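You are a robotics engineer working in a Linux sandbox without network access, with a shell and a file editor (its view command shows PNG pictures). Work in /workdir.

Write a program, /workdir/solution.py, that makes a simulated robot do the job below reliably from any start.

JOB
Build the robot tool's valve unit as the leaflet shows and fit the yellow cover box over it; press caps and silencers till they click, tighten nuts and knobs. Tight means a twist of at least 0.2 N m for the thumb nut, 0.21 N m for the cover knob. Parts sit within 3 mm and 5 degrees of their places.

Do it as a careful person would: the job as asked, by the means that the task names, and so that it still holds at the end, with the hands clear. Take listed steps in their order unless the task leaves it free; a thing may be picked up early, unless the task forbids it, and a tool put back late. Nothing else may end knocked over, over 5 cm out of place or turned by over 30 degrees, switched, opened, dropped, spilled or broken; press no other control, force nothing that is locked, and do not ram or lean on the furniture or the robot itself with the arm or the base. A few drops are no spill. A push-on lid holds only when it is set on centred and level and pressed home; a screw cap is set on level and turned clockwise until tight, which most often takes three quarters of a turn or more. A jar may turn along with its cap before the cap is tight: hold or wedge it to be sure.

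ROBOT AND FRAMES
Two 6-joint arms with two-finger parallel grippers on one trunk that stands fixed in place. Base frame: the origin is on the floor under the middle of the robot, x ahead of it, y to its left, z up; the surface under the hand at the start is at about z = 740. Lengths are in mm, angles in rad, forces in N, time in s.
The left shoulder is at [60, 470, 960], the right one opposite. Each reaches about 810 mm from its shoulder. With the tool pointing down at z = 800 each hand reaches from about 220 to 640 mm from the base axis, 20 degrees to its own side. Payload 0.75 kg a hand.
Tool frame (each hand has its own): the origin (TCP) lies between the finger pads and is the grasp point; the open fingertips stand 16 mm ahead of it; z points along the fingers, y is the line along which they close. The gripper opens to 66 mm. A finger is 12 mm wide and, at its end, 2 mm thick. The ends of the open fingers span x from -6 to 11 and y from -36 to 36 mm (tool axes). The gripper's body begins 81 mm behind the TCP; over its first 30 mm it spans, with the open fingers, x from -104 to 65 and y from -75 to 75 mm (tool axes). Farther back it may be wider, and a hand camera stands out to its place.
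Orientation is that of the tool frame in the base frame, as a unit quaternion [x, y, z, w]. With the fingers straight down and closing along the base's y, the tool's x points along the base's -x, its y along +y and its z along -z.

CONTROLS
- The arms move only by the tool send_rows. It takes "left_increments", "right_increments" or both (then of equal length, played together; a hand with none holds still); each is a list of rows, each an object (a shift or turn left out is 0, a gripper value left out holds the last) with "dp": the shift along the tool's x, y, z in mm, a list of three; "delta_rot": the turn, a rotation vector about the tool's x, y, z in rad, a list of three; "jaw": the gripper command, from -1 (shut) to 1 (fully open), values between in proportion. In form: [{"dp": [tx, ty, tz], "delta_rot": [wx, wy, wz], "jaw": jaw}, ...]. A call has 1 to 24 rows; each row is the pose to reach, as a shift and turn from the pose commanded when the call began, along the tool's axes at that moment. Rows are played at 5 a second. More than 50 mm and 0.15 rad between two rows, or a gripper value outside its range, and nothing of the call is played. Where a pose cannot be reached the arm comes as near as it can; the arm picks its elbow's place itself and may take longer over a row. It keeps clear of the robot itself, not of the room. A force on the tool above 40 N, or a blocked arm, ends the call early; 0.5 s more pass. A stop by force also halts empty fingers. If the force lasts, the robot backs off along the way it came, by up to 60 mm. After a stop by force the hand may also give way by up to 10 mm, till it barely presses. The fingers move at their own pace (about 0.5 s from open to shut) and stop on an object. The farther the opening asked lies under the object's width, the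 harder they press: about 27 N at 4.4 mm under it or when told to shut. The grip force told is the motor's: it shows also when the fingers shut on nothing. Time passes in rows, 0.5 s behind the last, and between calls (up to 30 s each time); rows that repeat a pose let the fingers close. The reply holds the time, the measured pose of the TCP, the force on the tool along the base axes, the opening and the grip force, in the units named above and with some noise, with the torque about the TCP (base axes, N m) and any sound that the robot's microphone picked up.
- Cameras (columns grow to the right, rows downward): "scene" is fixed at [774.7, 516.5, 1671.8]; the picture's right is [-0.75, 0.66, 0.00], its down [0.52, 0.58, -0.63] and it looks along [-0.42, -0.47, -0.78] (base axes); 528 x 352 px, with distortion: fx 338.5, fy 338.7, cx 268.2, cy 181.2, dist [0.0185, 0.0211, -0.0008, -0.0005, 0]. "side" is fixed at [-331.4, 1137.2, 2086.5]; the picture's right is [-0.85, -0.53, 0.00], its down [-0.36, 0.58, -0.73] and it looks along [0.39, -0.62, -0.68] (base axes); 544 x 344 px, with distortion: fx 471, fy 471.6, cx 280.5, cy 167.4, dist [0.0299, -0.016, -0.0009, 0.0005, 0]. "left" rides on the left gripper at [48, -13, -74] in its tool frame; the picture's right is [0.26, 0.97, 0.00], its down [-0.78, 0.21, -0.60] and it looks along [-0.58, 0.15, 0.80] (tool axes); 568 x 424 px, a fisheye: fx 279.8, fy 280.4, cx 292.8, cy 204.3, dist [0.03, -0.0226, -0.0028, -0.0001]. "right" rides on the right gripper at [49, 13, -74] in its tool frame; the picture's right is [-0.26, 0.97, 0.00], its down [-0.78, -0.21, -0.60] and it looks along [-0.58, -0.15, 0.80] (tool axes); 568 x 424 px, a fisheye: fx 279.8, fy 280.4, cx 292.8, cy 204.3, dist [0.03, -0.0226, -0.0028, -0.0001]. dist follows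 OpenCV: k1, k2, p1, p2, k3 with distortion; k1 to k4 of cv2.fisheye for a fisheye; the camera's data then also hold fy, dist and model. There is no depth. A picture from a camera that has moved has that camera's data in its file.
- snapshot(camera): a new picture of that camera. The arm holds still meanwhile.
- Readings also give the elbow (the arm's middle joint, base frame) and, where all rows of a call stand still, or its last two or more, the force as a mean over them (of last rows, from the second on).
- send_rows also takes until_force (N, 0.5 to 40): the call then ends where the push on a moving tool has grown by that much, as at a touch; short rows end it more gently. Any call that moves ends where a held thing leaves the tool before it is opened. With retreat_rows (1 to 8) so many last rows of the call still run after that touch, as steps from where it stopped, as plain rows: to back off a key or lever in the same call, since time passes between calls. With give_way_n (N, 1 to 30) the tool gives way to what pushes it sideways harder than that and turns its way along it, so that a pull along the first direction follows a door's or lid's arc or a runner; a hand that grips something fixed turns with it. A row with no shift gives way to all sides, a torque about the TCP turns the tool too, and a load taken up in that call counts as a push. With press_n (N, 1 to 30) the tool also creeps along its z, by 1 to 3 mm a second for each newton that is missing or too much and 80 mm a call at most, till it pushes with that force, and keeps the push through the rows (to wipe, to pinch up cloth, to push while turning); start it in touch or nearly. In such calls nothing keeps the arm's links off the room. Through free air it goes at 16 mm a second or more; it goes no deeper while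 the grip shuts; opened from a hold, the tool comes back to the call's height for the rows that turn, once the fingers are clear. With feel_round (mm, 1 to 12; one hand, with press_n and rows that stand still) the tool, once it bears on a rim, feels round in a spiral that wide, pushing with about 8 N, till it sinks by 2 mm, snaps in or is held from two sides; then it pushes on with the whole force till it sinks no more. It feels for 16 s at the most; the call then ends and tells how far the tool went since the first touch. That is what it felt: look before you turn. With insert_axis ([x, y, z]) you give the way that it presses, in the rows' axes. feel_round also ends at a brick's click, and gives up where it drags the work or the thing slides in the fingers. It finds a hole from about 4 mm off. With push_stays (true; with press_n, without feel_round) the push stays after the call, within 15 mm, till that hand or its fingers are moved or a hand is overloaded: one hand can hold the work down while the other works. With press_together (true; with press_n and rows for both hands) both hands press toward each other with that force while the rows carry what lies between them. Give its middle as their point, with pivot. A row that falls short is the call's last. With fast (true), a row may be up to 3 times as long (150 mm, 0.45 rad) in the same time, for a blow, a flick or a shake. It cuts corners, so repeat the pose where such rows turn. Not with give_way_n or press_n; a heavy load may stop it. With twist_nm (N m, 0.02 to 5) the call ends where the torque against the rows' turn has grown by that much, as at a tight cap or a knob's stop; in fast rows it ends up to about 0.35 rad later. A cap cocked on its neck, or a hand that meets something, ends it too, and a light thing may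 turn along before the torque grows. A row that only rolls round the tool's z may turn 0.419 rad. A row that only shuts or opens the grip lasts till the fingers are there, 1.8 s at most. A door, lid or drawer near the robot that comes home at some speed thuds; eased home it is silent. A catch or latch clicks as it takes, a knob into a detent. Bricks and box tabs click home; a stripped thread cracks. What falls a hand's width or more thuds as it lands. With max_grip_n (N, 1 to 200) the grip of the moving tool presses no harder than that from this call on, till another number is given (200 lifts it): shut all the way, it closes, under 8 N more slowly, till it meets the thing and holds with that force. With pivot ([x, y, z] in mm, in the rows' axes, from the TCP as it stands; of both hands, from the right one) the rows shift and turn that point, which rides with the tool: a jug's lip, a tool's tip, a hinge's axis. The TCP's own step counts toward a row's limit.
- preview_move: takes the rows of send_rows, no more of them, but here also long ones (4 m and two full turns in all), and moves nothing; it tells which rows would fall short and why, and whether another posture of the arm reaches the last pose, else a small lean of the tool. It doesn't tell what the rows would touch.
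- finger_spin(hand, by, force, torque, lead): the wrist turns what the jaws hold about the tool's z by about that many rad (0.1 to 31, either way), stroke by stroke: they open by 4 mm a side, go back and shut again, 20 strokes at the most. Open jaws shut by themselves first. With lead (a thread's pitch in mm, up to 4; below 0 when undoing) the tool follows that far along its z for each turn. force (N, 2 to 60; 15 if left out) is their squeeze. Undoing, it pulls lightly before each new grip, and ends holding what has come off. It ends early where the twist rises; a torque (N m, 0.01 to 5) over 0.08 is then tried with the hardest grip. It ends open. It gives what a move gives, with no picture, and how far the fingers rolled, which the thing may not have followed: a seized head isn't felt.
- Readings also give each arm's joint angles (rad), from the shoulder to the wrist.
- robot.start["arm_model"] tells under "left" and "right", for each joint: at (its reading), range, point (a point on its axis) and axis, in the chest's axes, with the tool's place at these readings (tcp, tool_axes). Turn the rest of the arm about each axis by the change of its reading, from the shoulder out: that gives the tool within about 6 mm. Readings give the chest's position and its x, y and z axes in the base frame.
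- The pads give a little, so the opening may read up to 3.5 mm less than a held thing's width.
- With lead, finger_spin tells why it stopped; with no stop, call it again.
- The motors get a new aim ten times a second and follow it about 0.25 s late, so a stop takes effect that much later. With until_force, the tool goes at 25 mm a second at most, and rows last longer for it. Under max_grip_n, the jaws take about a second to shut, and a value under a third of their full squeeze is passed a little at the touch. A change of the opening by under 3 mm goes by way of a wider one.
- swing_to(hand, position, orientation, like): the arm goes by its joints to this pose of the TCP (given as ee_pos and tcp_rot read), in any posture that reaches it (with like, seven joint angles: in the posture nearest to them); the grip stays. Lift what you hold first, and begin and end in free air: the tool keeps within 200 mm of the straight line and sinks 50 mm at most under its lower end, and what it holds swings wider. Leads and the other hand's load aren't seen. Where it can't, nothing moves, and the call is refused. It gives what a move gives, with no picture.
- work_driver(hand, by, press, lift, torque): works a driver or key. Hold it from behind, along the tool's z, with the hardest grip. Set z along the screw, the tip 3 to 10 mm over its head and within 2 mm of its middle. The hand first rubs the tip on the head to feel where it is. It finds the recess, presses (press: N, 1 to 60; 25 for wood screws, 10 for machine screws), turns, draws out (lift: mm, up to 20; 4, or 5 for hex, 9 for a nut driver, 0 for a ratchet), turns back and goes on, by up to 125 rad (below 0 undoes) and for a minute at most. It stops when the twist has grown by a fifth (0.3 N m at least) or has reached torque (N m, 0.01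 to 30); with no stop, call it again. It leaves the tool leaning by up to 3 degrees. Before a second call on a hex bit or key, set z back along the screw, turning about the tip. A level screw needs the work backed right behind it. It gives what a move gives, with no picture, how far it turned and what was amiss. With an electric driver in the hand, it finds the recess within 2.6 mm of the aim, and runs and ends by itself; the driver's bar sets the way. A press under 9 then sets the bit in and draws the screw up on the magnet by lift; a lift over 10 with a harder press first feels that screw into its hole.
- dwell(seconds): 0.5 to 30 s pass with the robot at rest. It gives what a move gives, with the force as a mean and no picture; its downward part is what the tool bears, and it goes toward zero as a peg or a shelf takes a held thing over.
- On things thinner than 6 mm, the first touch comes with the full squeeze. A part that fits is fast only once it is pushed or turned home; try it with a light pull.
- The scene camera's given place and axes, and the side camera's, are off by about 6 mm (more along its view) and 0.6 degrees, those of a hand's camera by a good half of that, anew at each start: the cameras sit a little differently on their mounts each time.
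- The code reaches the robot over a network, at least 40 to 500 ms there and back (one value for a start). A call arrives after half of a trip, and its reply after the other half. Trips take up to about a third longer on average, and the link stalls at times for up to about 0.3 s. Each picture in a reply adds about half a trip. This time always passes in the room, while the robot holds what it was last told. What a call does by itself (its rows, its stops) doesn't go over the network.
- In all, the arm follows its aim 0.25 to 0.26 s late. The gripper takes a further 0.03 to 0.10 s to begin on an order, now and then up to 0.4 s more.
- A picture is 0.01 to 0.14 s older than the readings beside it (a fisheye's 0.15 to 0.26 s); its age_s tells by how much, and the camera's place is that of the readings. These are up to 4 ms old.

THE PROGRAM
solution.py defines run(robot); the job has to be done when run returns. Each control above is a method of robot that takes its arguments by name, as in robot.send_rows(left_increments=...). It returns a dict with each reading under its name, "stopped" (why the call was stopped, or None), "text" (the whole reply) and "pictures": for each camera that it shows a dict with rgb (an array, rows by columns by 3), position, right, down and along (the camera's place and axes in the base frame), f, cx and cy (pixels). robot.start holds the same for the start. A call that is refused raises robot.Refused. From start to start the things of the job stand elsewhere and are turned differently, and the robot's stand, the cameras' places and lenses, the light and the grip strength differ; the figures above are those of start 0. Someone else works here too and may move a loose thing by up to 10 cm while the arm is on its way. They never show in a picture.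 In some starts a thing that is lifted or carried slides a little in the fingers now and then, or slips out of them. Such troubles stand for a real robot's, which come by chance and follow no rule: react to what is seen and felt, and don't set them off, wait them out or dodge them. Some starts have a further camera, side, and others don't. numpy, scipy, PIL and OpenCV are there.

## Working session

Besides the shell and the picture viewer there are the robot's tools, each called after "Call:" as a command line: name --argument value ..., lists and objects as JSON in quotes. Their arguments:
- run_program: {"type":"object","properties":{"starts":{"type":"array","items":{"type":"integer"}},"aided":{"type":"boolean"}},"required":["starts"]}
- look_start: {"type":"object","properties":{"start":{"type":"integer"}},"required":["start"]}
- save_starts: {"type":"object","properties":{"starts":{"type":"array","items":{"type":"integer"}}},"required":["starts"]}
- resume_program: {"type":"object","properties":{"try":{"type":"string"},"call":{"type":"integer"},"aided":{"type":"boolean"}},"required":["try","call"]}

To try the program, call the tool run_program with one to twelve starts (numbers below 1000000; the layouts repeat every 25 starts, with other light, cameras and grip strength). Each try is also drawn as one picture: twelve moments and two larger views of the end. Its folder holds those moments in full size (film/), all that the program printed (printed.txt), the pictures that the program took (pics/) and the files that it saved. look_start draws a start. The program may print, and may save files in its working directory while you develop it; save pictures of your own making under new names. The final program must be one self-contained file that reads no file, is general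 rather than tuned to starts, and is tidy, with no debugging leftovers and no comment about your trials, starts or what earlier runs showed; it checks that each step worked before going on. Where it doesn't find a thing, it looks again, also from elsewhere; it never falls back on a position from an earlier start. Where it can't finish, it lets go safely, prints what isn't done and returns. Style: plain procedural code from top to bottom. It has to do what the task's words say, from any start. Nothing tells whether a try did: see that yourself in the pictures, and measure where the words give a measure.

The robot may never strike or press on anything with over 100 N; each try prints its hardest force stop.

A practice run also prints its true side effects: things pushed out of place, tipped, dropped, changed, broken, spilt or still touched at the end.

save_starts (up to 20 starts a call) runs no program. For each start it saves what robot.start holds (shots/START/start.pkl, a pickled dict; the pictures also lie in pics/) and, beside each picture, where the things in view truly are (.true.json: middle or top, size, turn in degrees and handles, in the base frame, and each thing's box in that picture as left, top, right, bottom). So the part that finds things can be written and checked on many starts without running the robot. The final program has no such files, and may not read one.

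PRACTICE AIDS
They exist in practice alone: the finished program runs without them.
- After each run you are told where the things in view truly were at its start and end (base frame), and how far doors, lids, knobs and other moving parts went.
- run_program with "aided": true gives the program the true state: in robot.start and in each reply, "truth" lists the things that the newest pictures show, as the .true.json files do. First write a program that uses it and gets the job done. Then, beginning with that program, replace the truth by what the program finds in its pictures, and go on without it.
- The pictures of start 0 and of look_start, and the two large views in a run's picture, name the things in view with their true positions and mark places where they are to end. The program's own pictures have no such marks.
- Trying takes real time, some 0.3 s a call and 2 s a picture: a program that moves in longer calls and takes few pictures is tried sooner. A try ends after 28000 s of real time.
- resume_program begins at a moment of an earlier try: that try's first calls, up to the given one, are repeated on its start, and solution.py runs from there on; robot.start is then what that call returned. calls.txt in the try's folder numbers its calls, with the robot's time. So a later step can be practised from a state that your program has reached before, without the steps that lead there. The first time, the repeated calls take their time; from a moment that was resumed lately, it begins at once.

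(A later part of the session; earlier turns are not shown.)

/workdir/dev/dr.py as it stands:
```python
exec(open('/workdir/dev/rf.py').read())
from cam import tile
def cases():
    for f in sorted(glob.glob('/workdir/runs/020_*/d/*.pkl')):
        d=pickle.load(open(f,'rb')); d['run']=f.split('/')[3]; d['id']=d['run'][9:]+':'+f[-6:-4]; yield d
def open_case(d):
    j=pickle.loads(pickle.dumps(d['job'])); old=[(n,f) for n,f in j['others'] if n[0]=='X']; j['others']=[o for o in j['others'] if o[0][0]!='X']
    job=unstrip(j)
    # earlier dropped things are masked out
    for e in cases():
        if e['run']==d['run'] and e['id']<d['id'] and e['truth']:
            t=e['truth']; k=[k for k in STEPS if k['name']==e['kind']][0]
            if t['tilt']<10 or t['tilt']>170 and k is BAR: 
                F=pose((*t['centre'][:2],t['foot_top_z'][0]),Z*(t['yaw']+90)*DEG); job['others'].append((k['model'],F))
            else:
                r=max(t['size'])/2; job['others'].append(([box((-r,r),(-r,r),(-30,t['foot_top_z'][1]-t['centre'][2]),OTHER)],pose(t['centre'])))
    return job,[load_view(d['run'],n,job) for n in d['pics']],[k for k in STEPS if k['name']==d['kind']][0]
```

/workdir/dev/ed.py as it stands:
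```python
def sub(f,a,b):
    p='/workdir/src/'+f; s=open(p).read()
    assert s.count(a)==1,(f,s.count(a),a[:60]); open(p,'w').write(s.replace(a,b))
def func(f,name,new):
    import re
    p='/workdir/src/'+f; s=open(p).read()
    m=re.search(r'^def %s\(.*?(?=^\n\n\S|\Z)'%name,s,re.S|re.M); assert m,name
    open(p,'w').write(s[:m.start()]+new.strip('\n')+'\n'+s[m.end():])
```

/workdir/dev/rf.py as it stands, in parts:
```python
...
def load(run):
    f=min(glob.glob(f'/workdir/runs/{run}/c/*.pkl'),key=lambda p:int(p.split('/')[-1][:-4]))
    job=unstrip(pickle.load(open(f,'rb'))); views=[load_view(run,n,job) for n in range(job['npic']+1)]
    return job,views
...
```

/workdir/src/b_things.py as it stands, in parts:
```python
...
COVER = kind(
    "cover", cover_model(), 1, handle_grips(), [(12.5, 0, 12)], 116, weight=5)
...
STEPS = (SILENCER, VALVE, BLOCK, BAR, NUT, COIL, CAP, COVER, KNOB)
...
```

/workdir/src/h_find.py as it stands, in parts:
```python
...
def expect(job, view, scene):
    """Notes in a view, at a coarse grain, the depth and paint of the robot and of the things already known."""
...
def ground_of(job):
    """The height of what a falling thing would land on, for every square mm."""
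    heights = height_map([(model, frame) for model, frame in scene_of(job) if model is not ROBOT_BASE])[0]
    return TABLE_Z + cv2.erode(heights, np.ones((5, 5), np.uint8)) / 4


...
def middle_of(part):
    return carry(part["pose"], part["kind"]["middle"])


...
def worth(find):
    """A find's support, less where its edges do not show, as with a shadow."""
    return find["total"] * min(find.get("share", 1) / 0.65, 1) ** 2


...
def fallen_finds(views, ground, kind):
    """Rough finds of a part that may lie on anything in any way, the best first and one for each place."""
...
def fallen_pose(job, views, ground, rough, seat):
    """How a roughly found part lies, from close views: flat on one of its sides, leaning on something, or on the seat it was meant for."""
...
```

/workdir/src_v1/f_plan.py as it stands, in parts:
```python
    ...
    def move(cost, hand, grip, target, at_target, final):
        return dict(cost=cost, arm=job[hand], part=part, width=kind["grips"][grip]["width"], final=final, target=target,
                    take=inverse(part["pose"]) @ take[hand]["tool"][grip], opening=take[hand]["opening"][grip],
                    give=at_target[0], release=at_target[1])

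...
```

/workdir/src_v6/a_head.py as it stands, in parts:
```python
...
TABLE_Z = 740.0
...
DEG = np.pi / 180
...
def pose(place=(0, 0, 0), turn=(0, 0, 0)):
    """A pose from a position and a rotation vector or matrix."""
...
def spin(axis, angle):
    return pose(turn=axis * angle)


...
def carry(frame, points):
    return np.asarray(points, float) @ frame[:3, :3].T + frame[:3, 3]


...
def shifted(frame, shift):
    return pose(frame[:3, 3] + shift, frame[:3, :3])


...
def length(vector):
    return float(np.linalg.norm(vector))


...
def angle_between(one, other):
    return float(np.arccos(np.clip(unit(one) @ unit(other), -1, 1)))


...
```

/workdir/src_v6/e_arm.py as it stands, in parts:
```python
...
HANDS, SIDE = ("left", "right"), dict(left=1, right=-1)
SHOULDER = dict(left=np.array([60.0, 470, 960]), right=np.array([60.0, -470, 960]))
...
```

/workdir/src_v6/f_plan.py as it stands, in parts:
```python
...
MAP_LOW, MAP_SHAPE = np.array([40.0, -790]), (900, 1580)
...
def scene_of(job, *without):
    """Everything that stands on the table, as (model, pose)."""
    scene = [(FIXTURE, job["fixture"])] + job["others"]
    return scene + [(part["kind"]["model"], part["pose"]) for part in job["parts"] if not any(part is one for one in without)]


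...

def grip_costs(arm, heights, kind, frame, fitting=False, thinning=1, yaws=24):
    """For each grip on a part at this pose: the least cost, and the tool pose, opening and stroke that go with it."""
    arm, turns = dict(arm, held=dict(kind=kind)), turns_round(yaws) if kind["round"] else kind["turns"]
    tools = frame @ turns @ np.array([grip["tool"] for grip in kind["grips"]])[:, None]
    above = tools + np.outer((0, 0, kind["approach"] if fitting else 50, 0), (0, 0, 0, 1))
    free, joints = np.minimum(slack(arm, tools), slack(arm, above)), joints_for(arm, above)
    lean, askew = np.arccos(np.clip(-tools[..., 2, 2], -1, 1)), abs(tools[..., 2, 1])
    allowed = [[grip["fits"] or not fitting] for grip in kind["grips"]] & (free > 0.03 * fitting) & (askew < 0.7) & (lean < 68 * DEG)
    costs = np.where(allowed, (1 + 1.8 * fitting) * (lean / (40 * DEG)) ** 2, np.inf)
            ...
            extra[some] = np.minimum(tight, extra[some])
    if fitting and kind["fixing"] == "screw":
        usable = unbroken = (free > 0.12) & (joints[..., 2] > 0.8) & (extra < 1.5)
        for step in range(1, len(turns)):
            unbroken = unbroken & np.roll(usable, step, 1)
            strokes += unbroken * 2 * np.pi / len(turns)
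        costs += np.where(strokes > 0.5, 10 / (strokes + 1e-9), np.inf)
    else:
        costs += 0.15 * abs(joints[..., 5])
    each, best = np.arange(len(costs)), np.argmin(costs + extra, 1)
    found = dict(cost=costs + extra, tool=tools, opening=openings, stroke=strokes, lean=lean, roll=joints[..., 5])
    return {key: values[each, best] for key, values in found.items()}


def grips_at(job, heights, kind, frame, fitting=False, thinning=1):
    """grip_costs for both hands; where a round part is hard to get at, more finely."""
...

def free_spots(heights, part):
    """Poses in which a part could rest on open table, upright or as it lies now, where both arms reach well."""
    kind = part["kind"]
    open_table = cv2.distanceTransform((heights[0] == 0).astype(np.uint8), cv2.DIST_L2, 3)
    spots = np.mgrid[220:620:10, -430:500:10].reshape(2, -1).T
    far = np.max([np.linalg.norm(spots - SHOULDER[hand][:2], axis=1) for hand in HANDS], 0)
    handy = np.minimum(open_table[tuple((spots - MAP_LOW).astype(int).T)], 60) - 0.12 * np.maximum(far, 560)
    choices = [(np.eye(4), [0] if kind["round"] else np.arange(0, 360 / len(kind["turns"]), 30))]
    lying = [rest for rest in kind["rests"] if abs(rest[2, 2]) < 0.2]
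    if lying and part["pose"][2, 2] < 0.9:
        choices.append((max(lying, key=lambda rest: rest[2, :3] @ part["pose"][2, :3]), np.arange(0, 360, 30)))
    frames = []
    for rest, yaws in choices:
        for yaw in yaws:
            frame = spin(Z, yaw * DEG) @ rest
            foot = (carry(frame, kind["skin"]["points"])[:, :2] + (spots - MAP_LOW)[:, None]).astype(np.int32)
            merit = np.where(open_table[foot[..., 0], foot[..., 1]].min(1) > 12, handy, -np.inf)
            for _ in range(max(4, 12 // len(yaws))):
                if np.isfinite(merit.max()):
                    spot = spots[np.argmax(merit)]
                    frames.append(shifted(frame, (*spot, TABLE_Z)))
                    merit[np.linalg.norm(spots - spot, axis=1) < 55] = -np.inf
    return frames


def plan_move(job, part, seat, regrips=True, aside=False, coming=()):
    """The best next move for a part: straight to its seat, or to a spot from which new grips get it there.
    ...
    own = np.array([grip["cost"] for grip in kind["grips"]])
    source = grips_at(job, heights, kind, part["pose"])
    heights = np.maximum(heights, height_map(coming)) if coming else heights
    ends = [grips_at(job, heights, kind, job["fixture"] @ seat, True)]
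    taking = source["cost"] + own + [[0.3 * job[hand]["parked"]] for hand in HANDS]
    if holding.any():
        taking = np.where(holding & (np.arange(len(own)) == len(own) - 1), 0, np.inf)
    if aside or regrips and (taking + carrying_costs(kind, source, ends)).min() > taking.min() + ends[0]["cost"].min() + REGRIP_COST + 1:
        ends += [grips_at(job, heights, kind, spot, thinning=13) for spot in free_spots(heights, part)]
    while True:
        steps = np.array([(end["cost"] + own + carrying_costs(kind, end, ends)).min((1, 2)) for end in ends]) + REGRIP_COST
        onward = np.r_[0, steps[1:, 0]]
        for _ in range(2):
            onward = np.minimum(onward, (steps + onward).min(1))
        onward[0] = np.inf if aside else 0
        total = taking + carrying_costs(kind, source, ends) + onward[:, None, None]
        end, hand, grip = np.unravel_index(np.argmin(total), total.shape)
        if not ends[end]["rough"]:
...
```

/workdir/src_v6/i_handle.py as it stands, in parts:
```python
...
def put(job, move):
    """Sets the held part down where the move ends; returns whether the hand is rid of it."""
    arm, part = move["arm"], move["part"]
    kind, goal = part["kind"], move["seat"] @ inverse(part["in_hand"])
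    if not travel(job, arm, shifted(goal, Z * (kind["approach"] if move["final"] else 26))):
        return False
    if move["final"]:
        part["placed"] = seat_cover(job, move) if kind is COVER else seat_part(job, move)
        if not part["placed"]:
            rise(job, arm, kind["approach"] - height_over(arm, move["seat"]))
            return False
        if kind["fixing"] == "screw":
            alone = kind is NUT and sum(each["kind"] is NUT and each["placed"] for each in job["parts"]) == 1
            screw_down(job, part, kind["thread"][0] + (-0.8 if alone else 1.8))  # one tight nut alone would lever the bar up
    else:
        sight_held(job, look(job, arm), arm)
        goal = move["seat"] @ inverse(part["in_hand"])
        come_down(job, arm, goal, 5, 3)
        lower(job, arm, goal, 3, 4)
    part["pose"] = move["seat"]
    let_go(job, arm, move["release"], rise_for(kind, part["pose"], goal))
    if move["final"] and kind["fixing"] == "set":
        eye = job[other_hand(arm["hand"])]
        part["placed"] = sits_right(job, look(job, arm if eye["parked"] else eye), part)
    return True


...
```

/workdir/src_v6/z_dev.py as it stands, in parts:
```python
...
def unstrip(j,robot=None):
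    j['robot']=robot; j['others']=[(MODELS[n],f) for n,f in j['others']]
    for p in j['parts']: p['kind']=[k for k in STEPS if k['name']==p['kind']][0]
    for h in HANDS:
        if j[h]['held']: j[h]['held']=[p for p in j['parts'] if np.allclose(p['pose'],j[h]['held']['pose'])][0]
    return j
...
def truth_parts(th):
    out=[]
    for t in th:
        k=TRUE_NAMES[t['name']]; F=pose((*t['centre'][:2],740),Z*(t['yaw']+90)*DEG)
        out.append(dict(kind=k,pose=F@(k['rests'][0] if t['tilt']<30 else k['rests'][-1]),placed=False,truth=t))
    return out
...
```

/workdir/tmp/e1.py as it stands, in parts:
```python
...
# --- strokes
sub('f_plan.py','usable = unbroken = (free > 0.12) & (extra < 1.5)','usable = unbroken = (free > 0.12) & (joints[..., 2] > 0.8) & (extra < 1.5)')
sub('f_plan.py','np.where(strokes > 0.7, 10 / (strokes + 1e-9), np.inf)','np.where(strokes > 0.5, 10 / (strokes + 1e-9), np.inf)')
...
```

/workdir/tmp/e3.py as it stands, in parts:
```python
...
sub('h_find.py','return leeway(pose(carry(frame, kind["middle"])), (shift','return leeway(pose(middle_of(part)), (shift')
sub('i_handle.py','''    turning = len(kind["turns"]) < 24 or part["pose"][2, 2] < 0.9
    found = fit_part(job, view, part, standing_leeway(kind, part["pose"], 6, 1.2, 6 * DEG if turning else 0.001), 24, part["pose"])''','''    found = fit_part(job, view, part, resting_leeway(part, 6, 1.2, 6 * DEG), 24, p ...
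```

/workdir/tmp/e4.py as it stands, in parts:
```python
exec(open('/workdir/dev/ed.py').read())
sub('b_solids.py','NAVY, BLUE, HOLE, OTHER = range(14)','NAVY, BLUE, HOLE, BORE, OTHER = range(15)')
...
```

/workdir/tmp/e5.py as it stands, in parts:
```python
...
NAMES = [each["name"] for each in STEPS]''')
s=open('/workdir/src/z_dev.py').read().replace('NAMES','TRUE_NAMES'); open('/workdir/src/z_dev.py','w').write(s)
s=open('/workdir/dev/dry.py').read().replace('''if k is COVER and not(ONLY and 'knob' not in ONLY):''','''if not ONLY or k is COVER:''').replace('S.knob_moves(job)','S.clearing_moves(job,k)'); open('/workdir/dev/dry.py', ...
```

```bash
cd /workdir; cat > /tmp/e.py <<'E'
exec(open('/workdir/dev/ed.py').read())
sub('z_dev.py',"    for p in j['parts']: p['kind']=[k for k in STEPS if k['name']==p['kind']][0]","    for p in j['parts']: p['kind']=[k for k in STEPS if k['name']==p['kind']][0]; p.setdefault('uneven',False)")
sub('z_dev.py',"placed=False,truth=t)","placed=False,uneven=False,truth=t)")
E
python /tmp/e.py; python dev/build.py; (ONLY=cover,knob python dev/dry.py 0 1 2 3 4 5 6 7 8 9 10 11 > tmp/o1.txt 2>&1 &) ; ONLY=cover,knob python dev/dry.py 12 13 14 15 17 18 19 20 21 22 23 24 > tmp/o2.txt 2>&1; sleep 10; cat tmp/o1.txt tmp/o2.txt
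```

```text
2013 lines
0 [383. -50.] | over r30>30(3.3) | knob r0>0@230,-60(10.2) | knob l8>8s165(4.8) | knob r8>8s315(2.8) elbow 1.15 21s
1 [436.  97.] FAILED cover | knob r0>0@250,-50(7.8) | knob l0>0s315(2.3) | knob r35>35s90(10.5) elbow 0.00 21s
2 [383.  51.] | over r0>0@490,-230(13.6) | over r37>37(8.1) | knob l0>0s315(2.5) | knob r8>8s165(4.6) elbow 1.00 14s
3 [428.   0.] | knob r0>0@240,0(8.6) | over r0>0@439,-290(12.8) | over r37>37(7.6) | knob l0>0s300(2.5) | knob r8>8s150(4.9) elbow 1.04 16s
4 [440.   1.] | knob r0>0@250,-50(10.6) | over r0>0@430,-280(13.7) | over r37>37(8.2) | knob l8>8s150(4.6) | knob r8>8s135(5.3) elbow 1.02 21s
5 [433.  50.] | knob r40>40@240,120(11.4) FAILED cover | knob l0>0s315(2.4) | knob r24>24s120(7.1) elbow 0.00 13s
6 [433. 102.] | knob l0>0@250,140(7.9) | over r0>0@310,-119(24.8) | over l29>29(19.3) | knob l0>0s315(2.2) | knob r35>35s90(10.5) elbow 1.00 19s
7 [ 383. -153.] | over r8>8(1.3) | knob r0>0s315(2.7) | knob r30>30s300(6.7) elbow 1.19 6s
8 [431. -51.] | knob r27>27@290,-30(24.9) | knob l45>45@240,-90(17.8) | over r35>35(6.1) | knob l24>24s120(7.3) | knob r0>0s300(2.7) elbow 1.00 28s
9 [ 437. -101.] | over r0>0@320,-380(9.3) | over r21>21(3.5) | knob r30>30s90(9.9) | knob r32>32@250,-49(13.5) | knob r0>0s300(2.3) elbow 1.11 23s
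10 [430.   1.] | knob r35>35@239,-60(13.0) | over r0>0@430,-279(13.0) | over r37>37(7.5) | knob l8>8s165(4.4) | knob r0>0s300(2.9) elbow 1.01 17s
11 [ 431. -201.] | over r8>8(1.5) | knob r0>0s300(2.4) | knob r8>8s315(2.9) elbow 1.05 7s
12 [428. 103.] | knob r8>8@240,19(9.5) | over r0>0@310,-119(26.7) | over l44>44(21.6) swing11 | knob l0>0s315(2.2) | knob r35>35s90(10.7) elbow 1.03 23s
13 [482. 103.] | knob l41>41@310,229(16.8) | over r0>0@269,-40(11.3) | over l33>33(6.2) | knob l0>0s300(2.3) | knob r45>45s90(12.7) elbow 1.12 18s
14 [430.   1.] | knob l40>40@359,200(13.9) | over r0>0@429,-280(13.4) | over r37>37(7.6) | knob l8>8s150(4.5) | knob r24>24s165(6.4) elbow 1.01 14s
15 [434. -49.] | over r28>28(7.0) | knob r8>8@249,-110(13.0) | knob l24>24s120(7.6) | knob r8>8s270(5.7) elbow 1.02 28s
17 [429.  -2.] | knob r0>0@240,30(8.3) | over r0>0@430,-290(12.8) | over r37>37(7.4) | knob l0>0s300(2.6) | knob r0>0s300(3.1) elbow 1.02 16s
18 [444. 104.] | knob r8>8@259,80(8.3) | knob l50>50@280,250(13.1) | over r0>0@320,-120(27.6) | over l44>44(22.4) swing11 | knob l0>0s300(2.3) | knob l30>30s90(10.2) elbow 1.01 21s
19 [432. 100.] | knob l24>24@240,-60(9.7) | knob l40>40@239,19(11.1) FAILED cover | knob l0>0s300(2.2) | knob l30>30s90(9.4) elbow 0.00 23s
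20 [380.   0.] | knob l35>35@320,200(10.6) | over r0>0@400,-290(10.9) | over r33>33(5.2) | knob l8>8s300(2.5) | knob r0>0s300(2.6) elbow 1.11 13s
21 [429.  51.] FAILED cover | knob l0>0s300(2.4) | knob r30>30s120(8.3) elbow 0.00 9s
22 [432. 102.] | knob r8>8@250,80(8.2) | over r30>30@309,-120(28.1) | over l44>44(21.8) swing11 | knob l0>0s300(2.3) | knob r35>35s90(10.7) elbow 1.01 17s
23 [434. -98.] | over r16>16(9.0) | knob r30>30s90(9.9) | knob r8>8s300(2.5) elbow 1.00 12s
24 [434. -50.] | knob r8>8@249,-110(13.2) | over r0>0@320,-329(10.3) | over r33>33(4.9) | knob l24>24s120(7.3) | knob r8>8s300(3.0) elbow 1.14 23s
```

```bash
cd /workdir; cat > /tmp/e.py <<'E'
exec(open('/workdir/dev/ed.py').read())
func('f_plan.py','free_spots','''
def free_spots(heights, part, ledge=0):
    """Poses in which a part could rest on open table, upright or on its side if it lies so, where both arms reach well.

    ledge: the height of what it may partly stand on.
    """
    kind = part["kind"]
    open_table = cv2.distanceTransform((heights[0] <= 4 * ledge).astype(np.uint8), cv2.DIST_L2, 3)
    spots = np.mgrid[220:620:10, -430:500:10].reshape(2, -1).T
    far = np.max([np.linalg.norm(spots - SHOULDER[hand][:2], axis=1) for hand in HANDS], 0)
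    handy = np.minimum(open_table[tuple((spots - MAP_LOW).astype(int).T)], 60) - 0.12 * np.maximum(far, 560)
    choices = [(np.eye(4), [0] if kind["round"] else np.arange(0, 360 / len(kind["turns"]), 30))]
    lying = [rest for rest in kind["lying"] if abs(rest[2, 2]) < 0.2]
    if lying and part["pose"][2, 2] < 0.9:
        choices.append((max(lying, key=lambda rest: rest[2, :3] @ part["pose"][2, :3]), np.arange(0, 360, 30)))
    frames = []
    for rest, yaws in choices:
        for yaw in yaws:
            frame = spin(Z, yaw * DEG) @ rest
            foot = (carry(frame, kind["skin"]["points"])[:, :2] + (spots - MAP_LOW)[:, None]).astype(np.int32)
            merit = np.where(open_table[foot[..., 0], foot[..., 1]].min(1) > 12, handy, -np.inf)
            lifts = heights[0][foot[..., 0], foot[..., 1]].max(1) / 8
            for _ in range(max(4, 12 // len(yaws))):
                best = np.argmax(merit)
                if np.isfinite(merit[best]) and (lifts[best] > 0) == (ledge > 0):
                    frames.append(shifted(frame, (*spots[best], TABLE_Z + lifts[best])))
                merit[np.linalg.norm(spots - spots[best], axis=1) < 55] = -np.inf
    return frames
''')
sub('f_plan.py','''        ends += [grips_at(job, heights, kind, spot, thinning=13) for spot in free_spots(heights, part)]
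''','''        spots = free_spots(heights, part) + (free_spots(heights, part, 14) if kind is COVER else [])
        ends += [grips_at(job, heights, kind, spot, thinning=13) for spot in spots]
''')
sub('f_plan.py','''def grip_costs(''','''def perched(kind, frame):
    """Whether a part at this pose stands on something other than the table."""
    return carry(frame, kind["corners"])[:, 2].min() > TABLE_Z + 2.5


def grip_costs(''')
sub('f_plan.py','''        costs += 0.15 * abs(joints[..., 5])
''','''        costs += 0.15 * abs(joints[..., 5]) + 0.75 * (not fitting and perched(kind, frame))
''')
sub('i_handle.py','''    part["pose"] = move["seat"]
    let_go''','''    part.update(pose=move["seat"], uneven=perched(kind, move["seat"]))
    let_go''')
E
python /tmp/e.py; python dev/build.py; (ONLY=cover,knob python dev/dry.py 1 2 5 6 12 > tmp/o1.txt 2>&1 &) ; ONLY=cover,knob python dev/dry.py 13 18 19 21 22 > tmp/o2.txt 2>&1; sleep 10; cat tmp/o1.txt tmp/o2.txt
```

```text
2023 lines
1 [436.  97.] | over r0>0@270,-60(10.9) | over l30>30(4.7) | knob r8>8@250,70(8.0) | knob l0>0s315(2.5) | knob r35>35s90(10.5) elbow 1.02 30s
2 [383.  51.] | over r0>0@490,-230(13.6) | over r37>37(8.1) | knob l0>0s315(2.5) | knob r8>8s165(4.6) elbow 1.00 18s
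5 [433.  50.] | knob r35>35@240,129(11.9) | over r0>0@269,-110(12.4) | over l40>40(6.8) | knob l0>0s315(2.3) | knob r24>24s120(7.5) elbow 1.02 21s
6 [433. 102.] | knob l0>0@250,190(7.9) | over r0>0@269,-50(10.6) | over l30>30(4.4) | knob l0>0s315(2.2) | knob r35>35s90(10.5) elbow 1.11 19s
12 [428. 103.] | knob l8>8@240,180(10.6) | over r0>0@269,-60(10.3) | over l30>30(4.2) | knob l0>0s315(2.3) | knob r35>35s90(10.7) elbow 1.05 21s
13 [482. 103.] | knob l41>41@310,229(16.8) | over r0>0@269,-40(11.3) | over l33>33(6.2) | knob l0>0s300(2.3) | knob r45>45s90(12.7) elbow 1.12 23s
18 [444. 104.] | knob l30>30@259,250(9.6) | knob l50>50@260,129(18.7) | over r0>0@280,-50(10.7) | over l30>30(4.8) | knob l0>0s300(2.3) | knob l30>30s90(10.2) elbow 1.07 25s
19 [432. 100.] | knob l24>24@290,40(9.7) | knob l40>40@239,100(11.1) | over r30>30@270,-170(19.1) | over r0>0@270,-110(12.2) | over l35>35(6.3) | knob l0>0s300(2.4) | knob l30>30s90(10.5) elbow 1.01 37s
21 [429.  51.] | knob l0>0@240,70(8.1) | over r0>0@270,-110(12.9) | over l40>40(6.9) | knob l0>0s300(2.4) | knob r45>45s60(16.3) elbow 1.04 23s
22 [432. 102.] | knob l24>24@249,240(9.2) | over r16>16@270,-59(14.8) | over l30>30(4.5) | knob l0>0s300(2.3) | knob r35>35s90(10.7) elbow 1.03 18s
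```

```bash
cd /workdir; grep -B1 -h "SLIPPED" runs/01[68]_*/trace.txt runs/02[1-4]*/trace.txt | grep -v "^--" | grep -v SLIPPED | cut -c1-260; echo; for f in runs/01[68]_*/trace.txt runs/021*/trace.txt; do grep -B3 -H "LOST" $f | grep -E "support|LOST" | tr '\n' ' ' | cut -c1-250; done; echo; grep -h -A3 "plan cap\|plan sil" runs/021_start30[01]/trace.txt | head -0; grep -h -B1 -A1 "   left" runs/021_start301/trace.txt | cut -c1-200 | grep -B3 -A1 snap | head -50
```

```text
  #347 t=714 r 24 screw_down/stroke [ 365.2 -146.5  841.2] off [ -3.3 -21.3  -7.2] 138.2 deg F [-16. -25.  22.] Tz 0.5 w 12.3 g 32.7 {'twist_nm': 0.32}  
  #398 t=960 r  6 seat_part/come_down [421.6 -84.2 849.9] off [ 1.2 -2.2  2.3] 0.5 deg F [ 2.  0. -2.] Tz 0.01 w 0.1 g 23.7  stopped in row 6 (right hand): the force on the tool passed its limit at 40 N (the readings are from after the stop); the commanded pos
  #619 t=1230 l 20 put/travel [334.8  24.9 819.5] off [92.9 -8.4 30.3] 19.0 deg F [-7. 10.  2.] Tz 0.13 w 0.2 g 21.7  stopped in row 15 (left hand): the held thing left the tool; the commanded pose is now the measured one 
  #163 t=372 l  3 pick/rise [275.8 331.6 798.4] off [ 1.1 -0.9 -1.6] 0.2 deg F [ 0.  1. -9.] Tz -0.01 w 0.0 g 25.5   
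  #424 t=1014 l  3 pick/rise [338.1 386.3 798.1] off [ 2.2  0.4 -1. ] 0.3 deg F [-0.  1. -9.] Tz 0.02 w 0.0 g 15.7   
  #59 t=128 l 18 put/travel [614.5  65.7 879.1] off [127.7 133.   31.2] 1.4 deg F [14. -9.  1.] Tz -0.01 w 0.1 g 17.5  stopped in row 10 (left hand): the held thing left the tool; the commanded pose is now the measured one heard: thud
  #246 t=494 r 24 put/travel [257.5 -46.4 812.7] off [-180.1   65.8  -36.3] 90.4 deg F [-0. -1.  5.] Tz 0.01 w 0.4 g 15.3  stopped in row 2 (right hand): the held thing left the tool; the commanded pose is now the measured one 
  #308 t=612 r  2 put/seat_part [425.6 -22.7 865.7] off [2.1 1.6 2.3] 0.7 deg F [12. 14.  3.] Tz 0.06 w 0.0 g 17.5  stopped in row 2 (right hand): the held thing left the tool; the commanded pose is now the measured one 
  #165 t=370 l  3 pick/rise [399.6 208.7 805.7] off [ 1.4 -0.2 -0. ] 0.3 deg F [ 2. -2.  1.] Tz -0.02 w 0.0 g 23.4  stopped in row 3 (left hand): the held thing left the tool; the commanded pose is now the measured one 
  #572 t=1289 r  8 put/travel [ 335.1 -317.7  918.2] off [2.1 0.6 9.2] 0.7 deg F [4. 2. 3.] Tz 0.03 w 0.0 g 26.1  stopped in row 1 (right hand): the held thing left the tool; the commanded pose is now the measured one 
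  #347 t=767 r 16 start_thread/turn_back [ 417.1 -283.   861.7] off [-2.5 -6.5  1.3] 105.3 deg F [11.  3. -0.] Tz 0.01 w 0.0 g 21.0 {'fast': True} stopped in row 13 (right hand): the held thing left the tool; the commanded pose is now the measured one 
  #285 t=583 r 24 put/travel [ 556.7 -104.7  907.1] off [ 311.6 -134.7  124.2] 103.4 deg F [-12.  -8.  -2.] Tz 0.12 w 0.0 g 16.0  stopped in row 12 (right hand): the held thing left the tool; the commanded pose is now the measured one heard: thud
  #94 t=195 l 24 put/travel [374.3  42.1 938.1] off [-4.8 -2.2 88.7] 0.5 deg F [-11.  15.  -4.] Tz 0.05 w 8.0 g 23.8   
  #244 t=472 r  5 seat_part/come_down [366.1  73.1 870.3] off [0.5 0.9 2.6] 4.5 deg F [-11. -15.  -2.] Tz -0.03 w 0.0 g 18.1  stopped in row 1 (right hand): the held thing left the tool; the commanded pose is now the measured one 
  #365 t=703 l 24 start_thread/stroke [358.6  85.  844.7] off [-13.8  12.   -0.6] 150.9 deg F [ 4. -6.  8.] Tz 0.11 w 19.7 g 21.1 {'twist_nm': 0.32}  
  #407 t=891 l  3 pick/rise [308.8 457.4 797.1] off [ 2.2 -0.9 -1. ] 0.2 deg F [ 0.  2. -9.] Tz -0.08 w 0.0 g 25.4   
  #110 t=217 l  3 pick/rise [627.5 125.2 805.3] off [ 0.5 -1.8 -2.2] 0.5 deg F [ 4. -3. -7.] Tz -0.08 w 43.1 g 0.1   
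  #136 t=315 l  3 pick/rise [613.6 281.9 804. ] off [ 0.9  0.5 -0.3] 0.1 deg F [-1.  0. -2.] Tz 0.11 w 7.8 g 31.7   
  #765 t=1660 r 23 put/travel [521.1   7.8 938.7] off [191.3  80.5 146.9] 58.3 deg F [2. 4. 4.] Tz -0.08 w 0.0 g 23.4  stopped in row 4 (right hand): the held thing left the tool; the commanded pose is now the measured one 
  #56 t=138 l 23 put/travel [623.  421.9 875.9] off [137.2 390.2  29.5] 15.7 deg F [16. -1. -1.] Tz 0.0 w 0.0 g 20.1  stopped in row 8 (left hand): the held thing left the tool; the commanded pose is now the measured one 
  #73 t=166 l 17 put/travel [605.4 249.4 806.3] off [119.2 217.7 -41.6] 15.4 deg F [-1.  0.  3.] Tz -0.04 w 0.0 g 19.2  stopped in row 1 (left hand): the held thing left the tool; the commanded pose is now the measured one 

runs/016_start100/trace.txt:   LOST thumb nut runs/016_start100/trace.txt-   support 2.16 2889.0 runs/016_start100/trace.txt:   LOST thumb nut runs/016_start100/trace.txt-   support 2.12 2763.0 runs/016_start100/trace.txt:   LOST thumb nut runs/016_s
runs/016_start103/trace.txt:   LOST thumb nut 
runs/016_start107/trace.txt-   support -2.03 6318.0 runs/016_start107/trace.txt:   LOST valve runs/016_start107/trace.txt-   support -3.12 2538.0 runs/016_start107/trace.txt:   LOST thumb nut runs/016_start107/trace.txt:   LOST coil 
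runs/018_start105/trace.txt:   LOST clamp bar runs/018_start105/trace.txt:   LOST coil 
runs/018_start109/trace.txt:   LOST silencer runs/018_start109/trace.txt:   LOST blanking block runs/018_start109/trace.txt:   LOST thumb nut 
runs/018_start110/trace.txt:   LOST blanking block runs/018_start110/trace.txt:   LOST cover 
runs/018_start111/trace.txt:   LOST thumb nut 
runs/018_start112/trace.txt-   support -3.16 2439.0 runs/018_start112/trace.txt:   LOST thumb nut 
runs/018_start117/trace.txt:   LOST thumb nut runs/018_start117/trace.txt-   support -0.43 2178.0 runs/018_start117/trace.txt:   LOST thumb nut 
runs/018_start119/trace.txt-   support -2.36 3528.0 runs/018_start119/trace.txt:   LOST coil 
runs/018_start120/trace.txt:   LOST valve runs/018_start120/trace.txt:   LOST thumb nut runs/018_start120/trace.txt:   LOST thumb nut 
runs/018_start121/trace.txt:   LOST coil 
runs/018_start122/trace.txt:   LOST valve 
runs/021_start300/trace.txt:   LOST valve runs/021_start300/trace.txt-   support -2.46 3456.0 runs/021_start300/trace.txt:   LOST coil 
runs/021_start302/trace.txt-   support 2.93 2259.0 runs/021_start302/trace.txt:   LOST thumb nut 
runs/021_start308/trace.txt-   support -3.21 2574.0 runs/021_start308/trace.txt:   LOST thumb nut 
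runs/021_start313/trace.txt-   support 2.95 2457.0 runs/021_start313/trace.txt:   LOST thumb nut runs/021_start313/trace.txt:   LOST knob 
runs/021_start314/trace.txt-   support -2.93 1665.0 runs/021_start314/trace.txt:   LOST cap 
runs/021_start316/trace.txt:   LOST silencer runs/021_start316/trace.txt:   LOST silencer 

  #63 t=141 l  6 push_in/lower [488.4 125.7 811. ] off [ 0.6 -1.  -0.4] 0.2 deg F [-2.  2.  9.] Tz -0.02 w 14.1 g 32.8   heard: snap
   left [ 0.59 -0.97 -0.37]
  #64 t=142 l  1 seat_part/push_in [488.3 125.6 810.9] off [-0.1 -0.1 -0.1] 0.0 deg F [-9.  8. -3.] Tz -0.04 w 14.1 g 33.2   
--
  #79 t=167 l  7 push_in/lower [481.7  67.1 811.8] off [-0.3 -0.2  0.9] 0.4 deg F [ 2. -1.  8.] Tz -0.06 w 13.7 g 32.8   heard: snap
   left [-0.34 -0.18  0.94]
--
   left [-0.53 -0.63  0.53]
  #364 t=798 l  1 put/let_go/set_fingers [445.3  49.3 835.6] off [-2.9  0.6 -5.8] 0.7 deg F [ 1. -4.  5.] Tz 0.06 w 35.8 g 0.1   
--
  #380 t=830 l  6 push_in/lower [450.  142.9 859.9] off [-0.1 -0.5  0.7] 0.1 deg F [ 3. -3. 14.] Tz 0.13 w 16.3 g 32.7   heard: snap
   left [-0.12 -0.46  0.69]
  #381 t=830 l  1 seat_part/push_in [449.9 142.7 859.9] off [-0.1 -0.2  0. ] 0.0 deg F [-2.  3. -1.] Tz -0.04 w 16.3 g 32.7   
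--
  #395 t=856 l  6 push_in/lower [448.9 111.1 859.7] off [-0.8 -0.2  0.5] 0.4 deg F [ 3. -2. 12.] Tz 0.07 w 16.3 g 33.1   heard: snap
   left [-0.79 -0.15  0.47]
  #396 t=857 l  1 seat_part/push_in [448.8 111.  859.6] off [-0.1 -0.1 -0. ] 0.3 deg F [ 4. -3.  0.] Tz -0.05 w 16.3 g 33.5   
--
  #409 t=877 l  6 push_in/lower [447.3  48.9 860.8] off [-0.7 -0.2  1.2] 0.2 deg F [-3.  6. 10.] Tz 0.03 w 15.9 g 33.0   heard: snap
   left [-0.71 -0.19  1.19]
```

```bash
cd /workdir; cat > dev/t85.py <<'E'
exec(open('/workdir/dev/dr.py').read())
# can fallen parts be planned for?
sel=sys.argv[2:]; half=int(sys.argv[1])
for n,d in enumerate(cases()):
    t=d['truth']
    if sel and not any(s==d['id'] or s in d['kind'] for s in sel) or half<2 and n%2!=half or not t: continue
    job,views,kind=open_case(d); t0=time.time()
    cache='/workdir/tmp/fall_%s.pkl'%d['id']
    if not os.path.exists(cache):
        for v in views: expect(job,v,scene_of(job))
        ground=ground_of(job); R=fallen_finds(views[:3],ground,kind)
        r=[r for r in R if length(middle_of(r)-t['centre'])<20]
        if not r or len(views)<4: continue
        f=fallen_pose(job,views[3:],ground,r[0],pose()); pickle.dump((f['pose'],f['uneven'],worth(f)/f['area']),open(cache,'wb'))
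    F,un,w=pickle.load(open(cache,'rb')); part=dict(kind=kind,pose=F,uneven=un,placed=False); job['parts'].append(part)
    for h in HANDS: job[h].update(held=None,parked=True)
    tilt=np.degrees(np.arccos(np.clip(F[2,2],-1,1)))
    s='%-5s %-8s w%.1f tilt %3.0f/%3d %s'%(d['id'],d['kind'][-8:],w,tilt,t['tilt'],(middle_of(part)-job['fixture'][:3,3]).round())
    for _ in range(4):
        m=plan_move(job,part,kind['seats'][0])
        s+=' | %s%.0f>%.0f(%.1f)'%(m['arm']['hand'][0],angle_between((part['pose']@m['grip'])[:3,2],-Z)/DEG,angle_between((m['seat']@m['grip'])[:3,2],-Z)/DEG,m['cost'])
        if not np.isfinite(m['cost']): s+=' NONE take %s'%m['least'][0]; break
        if m['final']: break
        part['pose']=m['seat']
    print(s,'%.0fs'%(time.time()-t0),flush=True)
E
(python dev/t85.py 0 > tmp/o1.txt 2>&1 &) ; python dev/t85.py 1 > tmp/o2.txt 2>&1; sleep 20; cat tmp/o1.txt tmp/o2.txt | sort -k2
```

```text
7:11  cap      w2.9 tilt 180/180 [-131.  -75.    6.] | r40>50(24.9) | l0>0(12.3) | l45>45(5.9) 8s
7:02  cap      w3.1 tilt   0/  0 [-39. 543.   6.] | l30>30(4.0) 1s
2:06  cap      w3.2 tilt   0/  0 [-52. 294.   6.] | l0>0(0.8) 2s
2:05  cap      w3.2 tilt   0/  0 [189. 150.   6.] | l8>8(1.0) 2s
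7:09  cap      w3.2 tilt   0/  0 [214. 409.   6.] | l30>30(3.8) 1s
7:08  coil     w1.9 tilt   0/  0 [195. 295.  12.] | l30>30(3.4) 2s
2:04  coil     w2.5 tilt  90/ 90 [220. -20.  13.] | l50>40(6.6) 2s
2:01  coil     w2.7 tilt   0/  0 [213. 157.  12.] | l8>8(1.0) 2s
7:12  coil     w2.7 tilt   0/  0 [220. 340.  12.] | l30>30(3.2) 1s
7:01  coil     w2.7 tilt  90/ 90 [152. 273.  13.] | l42>50(10.2) 4s
7:03  humb nut w3.0 tilt   0/  0 [  41. -167.    8.] | r0>0(2.4) 3s
7:16  humb nut w3.0 tilt   0/  0 [ -11. -234.    8.] | r0>0(2.3) 2s
2:13  knob     w1.0 tilt  90/ 92 [-53. -13.  49.] | r45>45(11.9) | l0>0(2.5) 8s
7:10  knob     w2.8 tilt   0/  0 [ -21. -179.    9.] | r0>0(2.3) 2s
2:09  lamp bar w2.7 tilt  15/ 15 [-47. 126.  28.] | l15>0(1.2) 2s
7:07  lamp bar w2.9 tilt   0/  0 [-18. 227.   4.] | l0>0(7.7) | r0>0(1.0) 2s
2:00  ng block w3.2 tilt   0/  0 [ 31. 199.  18.] | l0>0(0.6) 3s
7:04  ng block w3.2 tilt  90/ 90 [176. -51.  11.] | r15>15(15.0) | l45>45(8.8) | r0>0(0.5) 6s
2:10  silencer w2.5 tilt 180/180 [123.   8.  18.] | r40>45(23.5) | r40>55(11.0) 7s
7:06  silencer w3.1 tilt  95/ 96 [208.  94.   9.] | r30>65(18.1) 6s
7:15  valve    w2.3 tilt   0/  0 [ 25. 503.  34.] | l0>0(6.1) | r0>0(1.0) 7s
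7:05  valve    w2.4 tilt   0/  0 [149.  39.  34.] | r8>8(0.8) 4s
2:11  valve    w2.7 tilt  90/ 90 [228. 396.  11.] | l25>25(16.7) | r50>40(8.3) 13s
2:14  valve    w2.8 tilt   0/  0 [198. 260.  34.] | l0>0(0.9) 4s
2:08  valve    w2.9 tilt  90/ 90 [234.  70.  11.] | l30>30(20.9) | r0>0(12.4) | r45>45(6.3) 14s
15:14 cap      w2.7 tilt   0/ 86 [199.  67.   6.] | l50>50(8.2) 2s
16:16 cap      w3.0 tilt 180/180 [ -7. 199.   6.] | l40>50(16.8) | r45>45(5.8) 4s
15:05 cap      w3.1 tilt   0/  0 [-136.  -31.    6.] | r16>16(1.6) 2s
16:14 cap      w3.1 tilt   0/  0 [-187.  -16.    6.] | l8>8(1.1) 2s
16:07 cap      w3.1 tilt   0/  0 [-32. 430.   6.] | l8>8(1.0) 2s
15:10 cap      w3.1 tilt   0/  0 [139. -29.   6.] | r24>24(2.7) 2s
15:07 coil     w2.2 tilt   0/  0 [263. 194.  12.] | l40>40(5.4) 1s
16:11 coil     w2.3 tilt   0/  0 [ 25. 273.  12.] | l8>8(0.8) 2s
15:04 coil     w2.5 tilt   0/  0 [-129.   27.   12.] | l16>16(1.3) 1s
15:02 coil     w2.5 tilt   0/  0 [261. 418.  12.] | l30>30(3.6) 1s
16:00 coil     w2.7 tilt   0/  0 [-170.  117.   12.] | l8>8(0.7) 2s
15:00 humb nut w2.9 tilt   0/  0 [ -35. -186.    8.] | r24>24(8.4) 3s
16:05 humb nut w2.9 tilt   0/  0 [-170.  -62.    8.] | l0>0(2.4) 2s
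15:12 humb nut w3.0 tilt   0/  0 [ 185. -125.    8.] | r24>24(8.2) 2s
15:03 knob     w2.8 tilt   0/  0 [  34. -189.    9.] | r0>0(12.5) | l24>24(7.1) 7s
15:01 lamp bar w2.7 tilt   2/179 [-168.  202.   10.] | l17>16(3.6) 1s
16:06 lamp bar w2.8 tilt   0/180 [-89.  95.  15.] | l0>0(3.9) 1s
15:13 ng block w3.1 tilt 180/180 [-20. 331.  18.] | l115>65(inf) NONE take [1.68  inf] 4s
16:12 ng block w3.2 tilt   0/  0 [-17. 278.  18.] | l16>16(1.6) 2s
16:08 silencer w2.7 tilt  95/ 96 [ 47. -59.  57.] | r35>60(13.9) | l16>16(1.5) 5s
15:08 valve    w2.3 tilt   0/  0 [-27. 286.  34.] | l8>8(2.5) 4s
16:13 valve    w2.5 tilt   0/  0 [160. 107.  34.] | l24>24(8.1) | l0>0(0.9) 7s
15:16 valve    w2.5 tilt  90/ 90 [196. 314.  11.] | l30>60(13.7) | r16>16(1.6) 8s
15:15 valve    w2.6 tilt  79/ 77 [ 36. 269.  16.] | l34>45(10.0) | r8>8(1.8) 9s
16:09 valve    w2.8 tilt  90/ 90 [-40. 557.  11.] | l45>45(9.5) | l0>0(1.1) 8s
16:03 valve    w2.9 tilt  91/ 90 [165. 305.  12.] | l31>60(11.7) | l0>0(1.1) 10s
```

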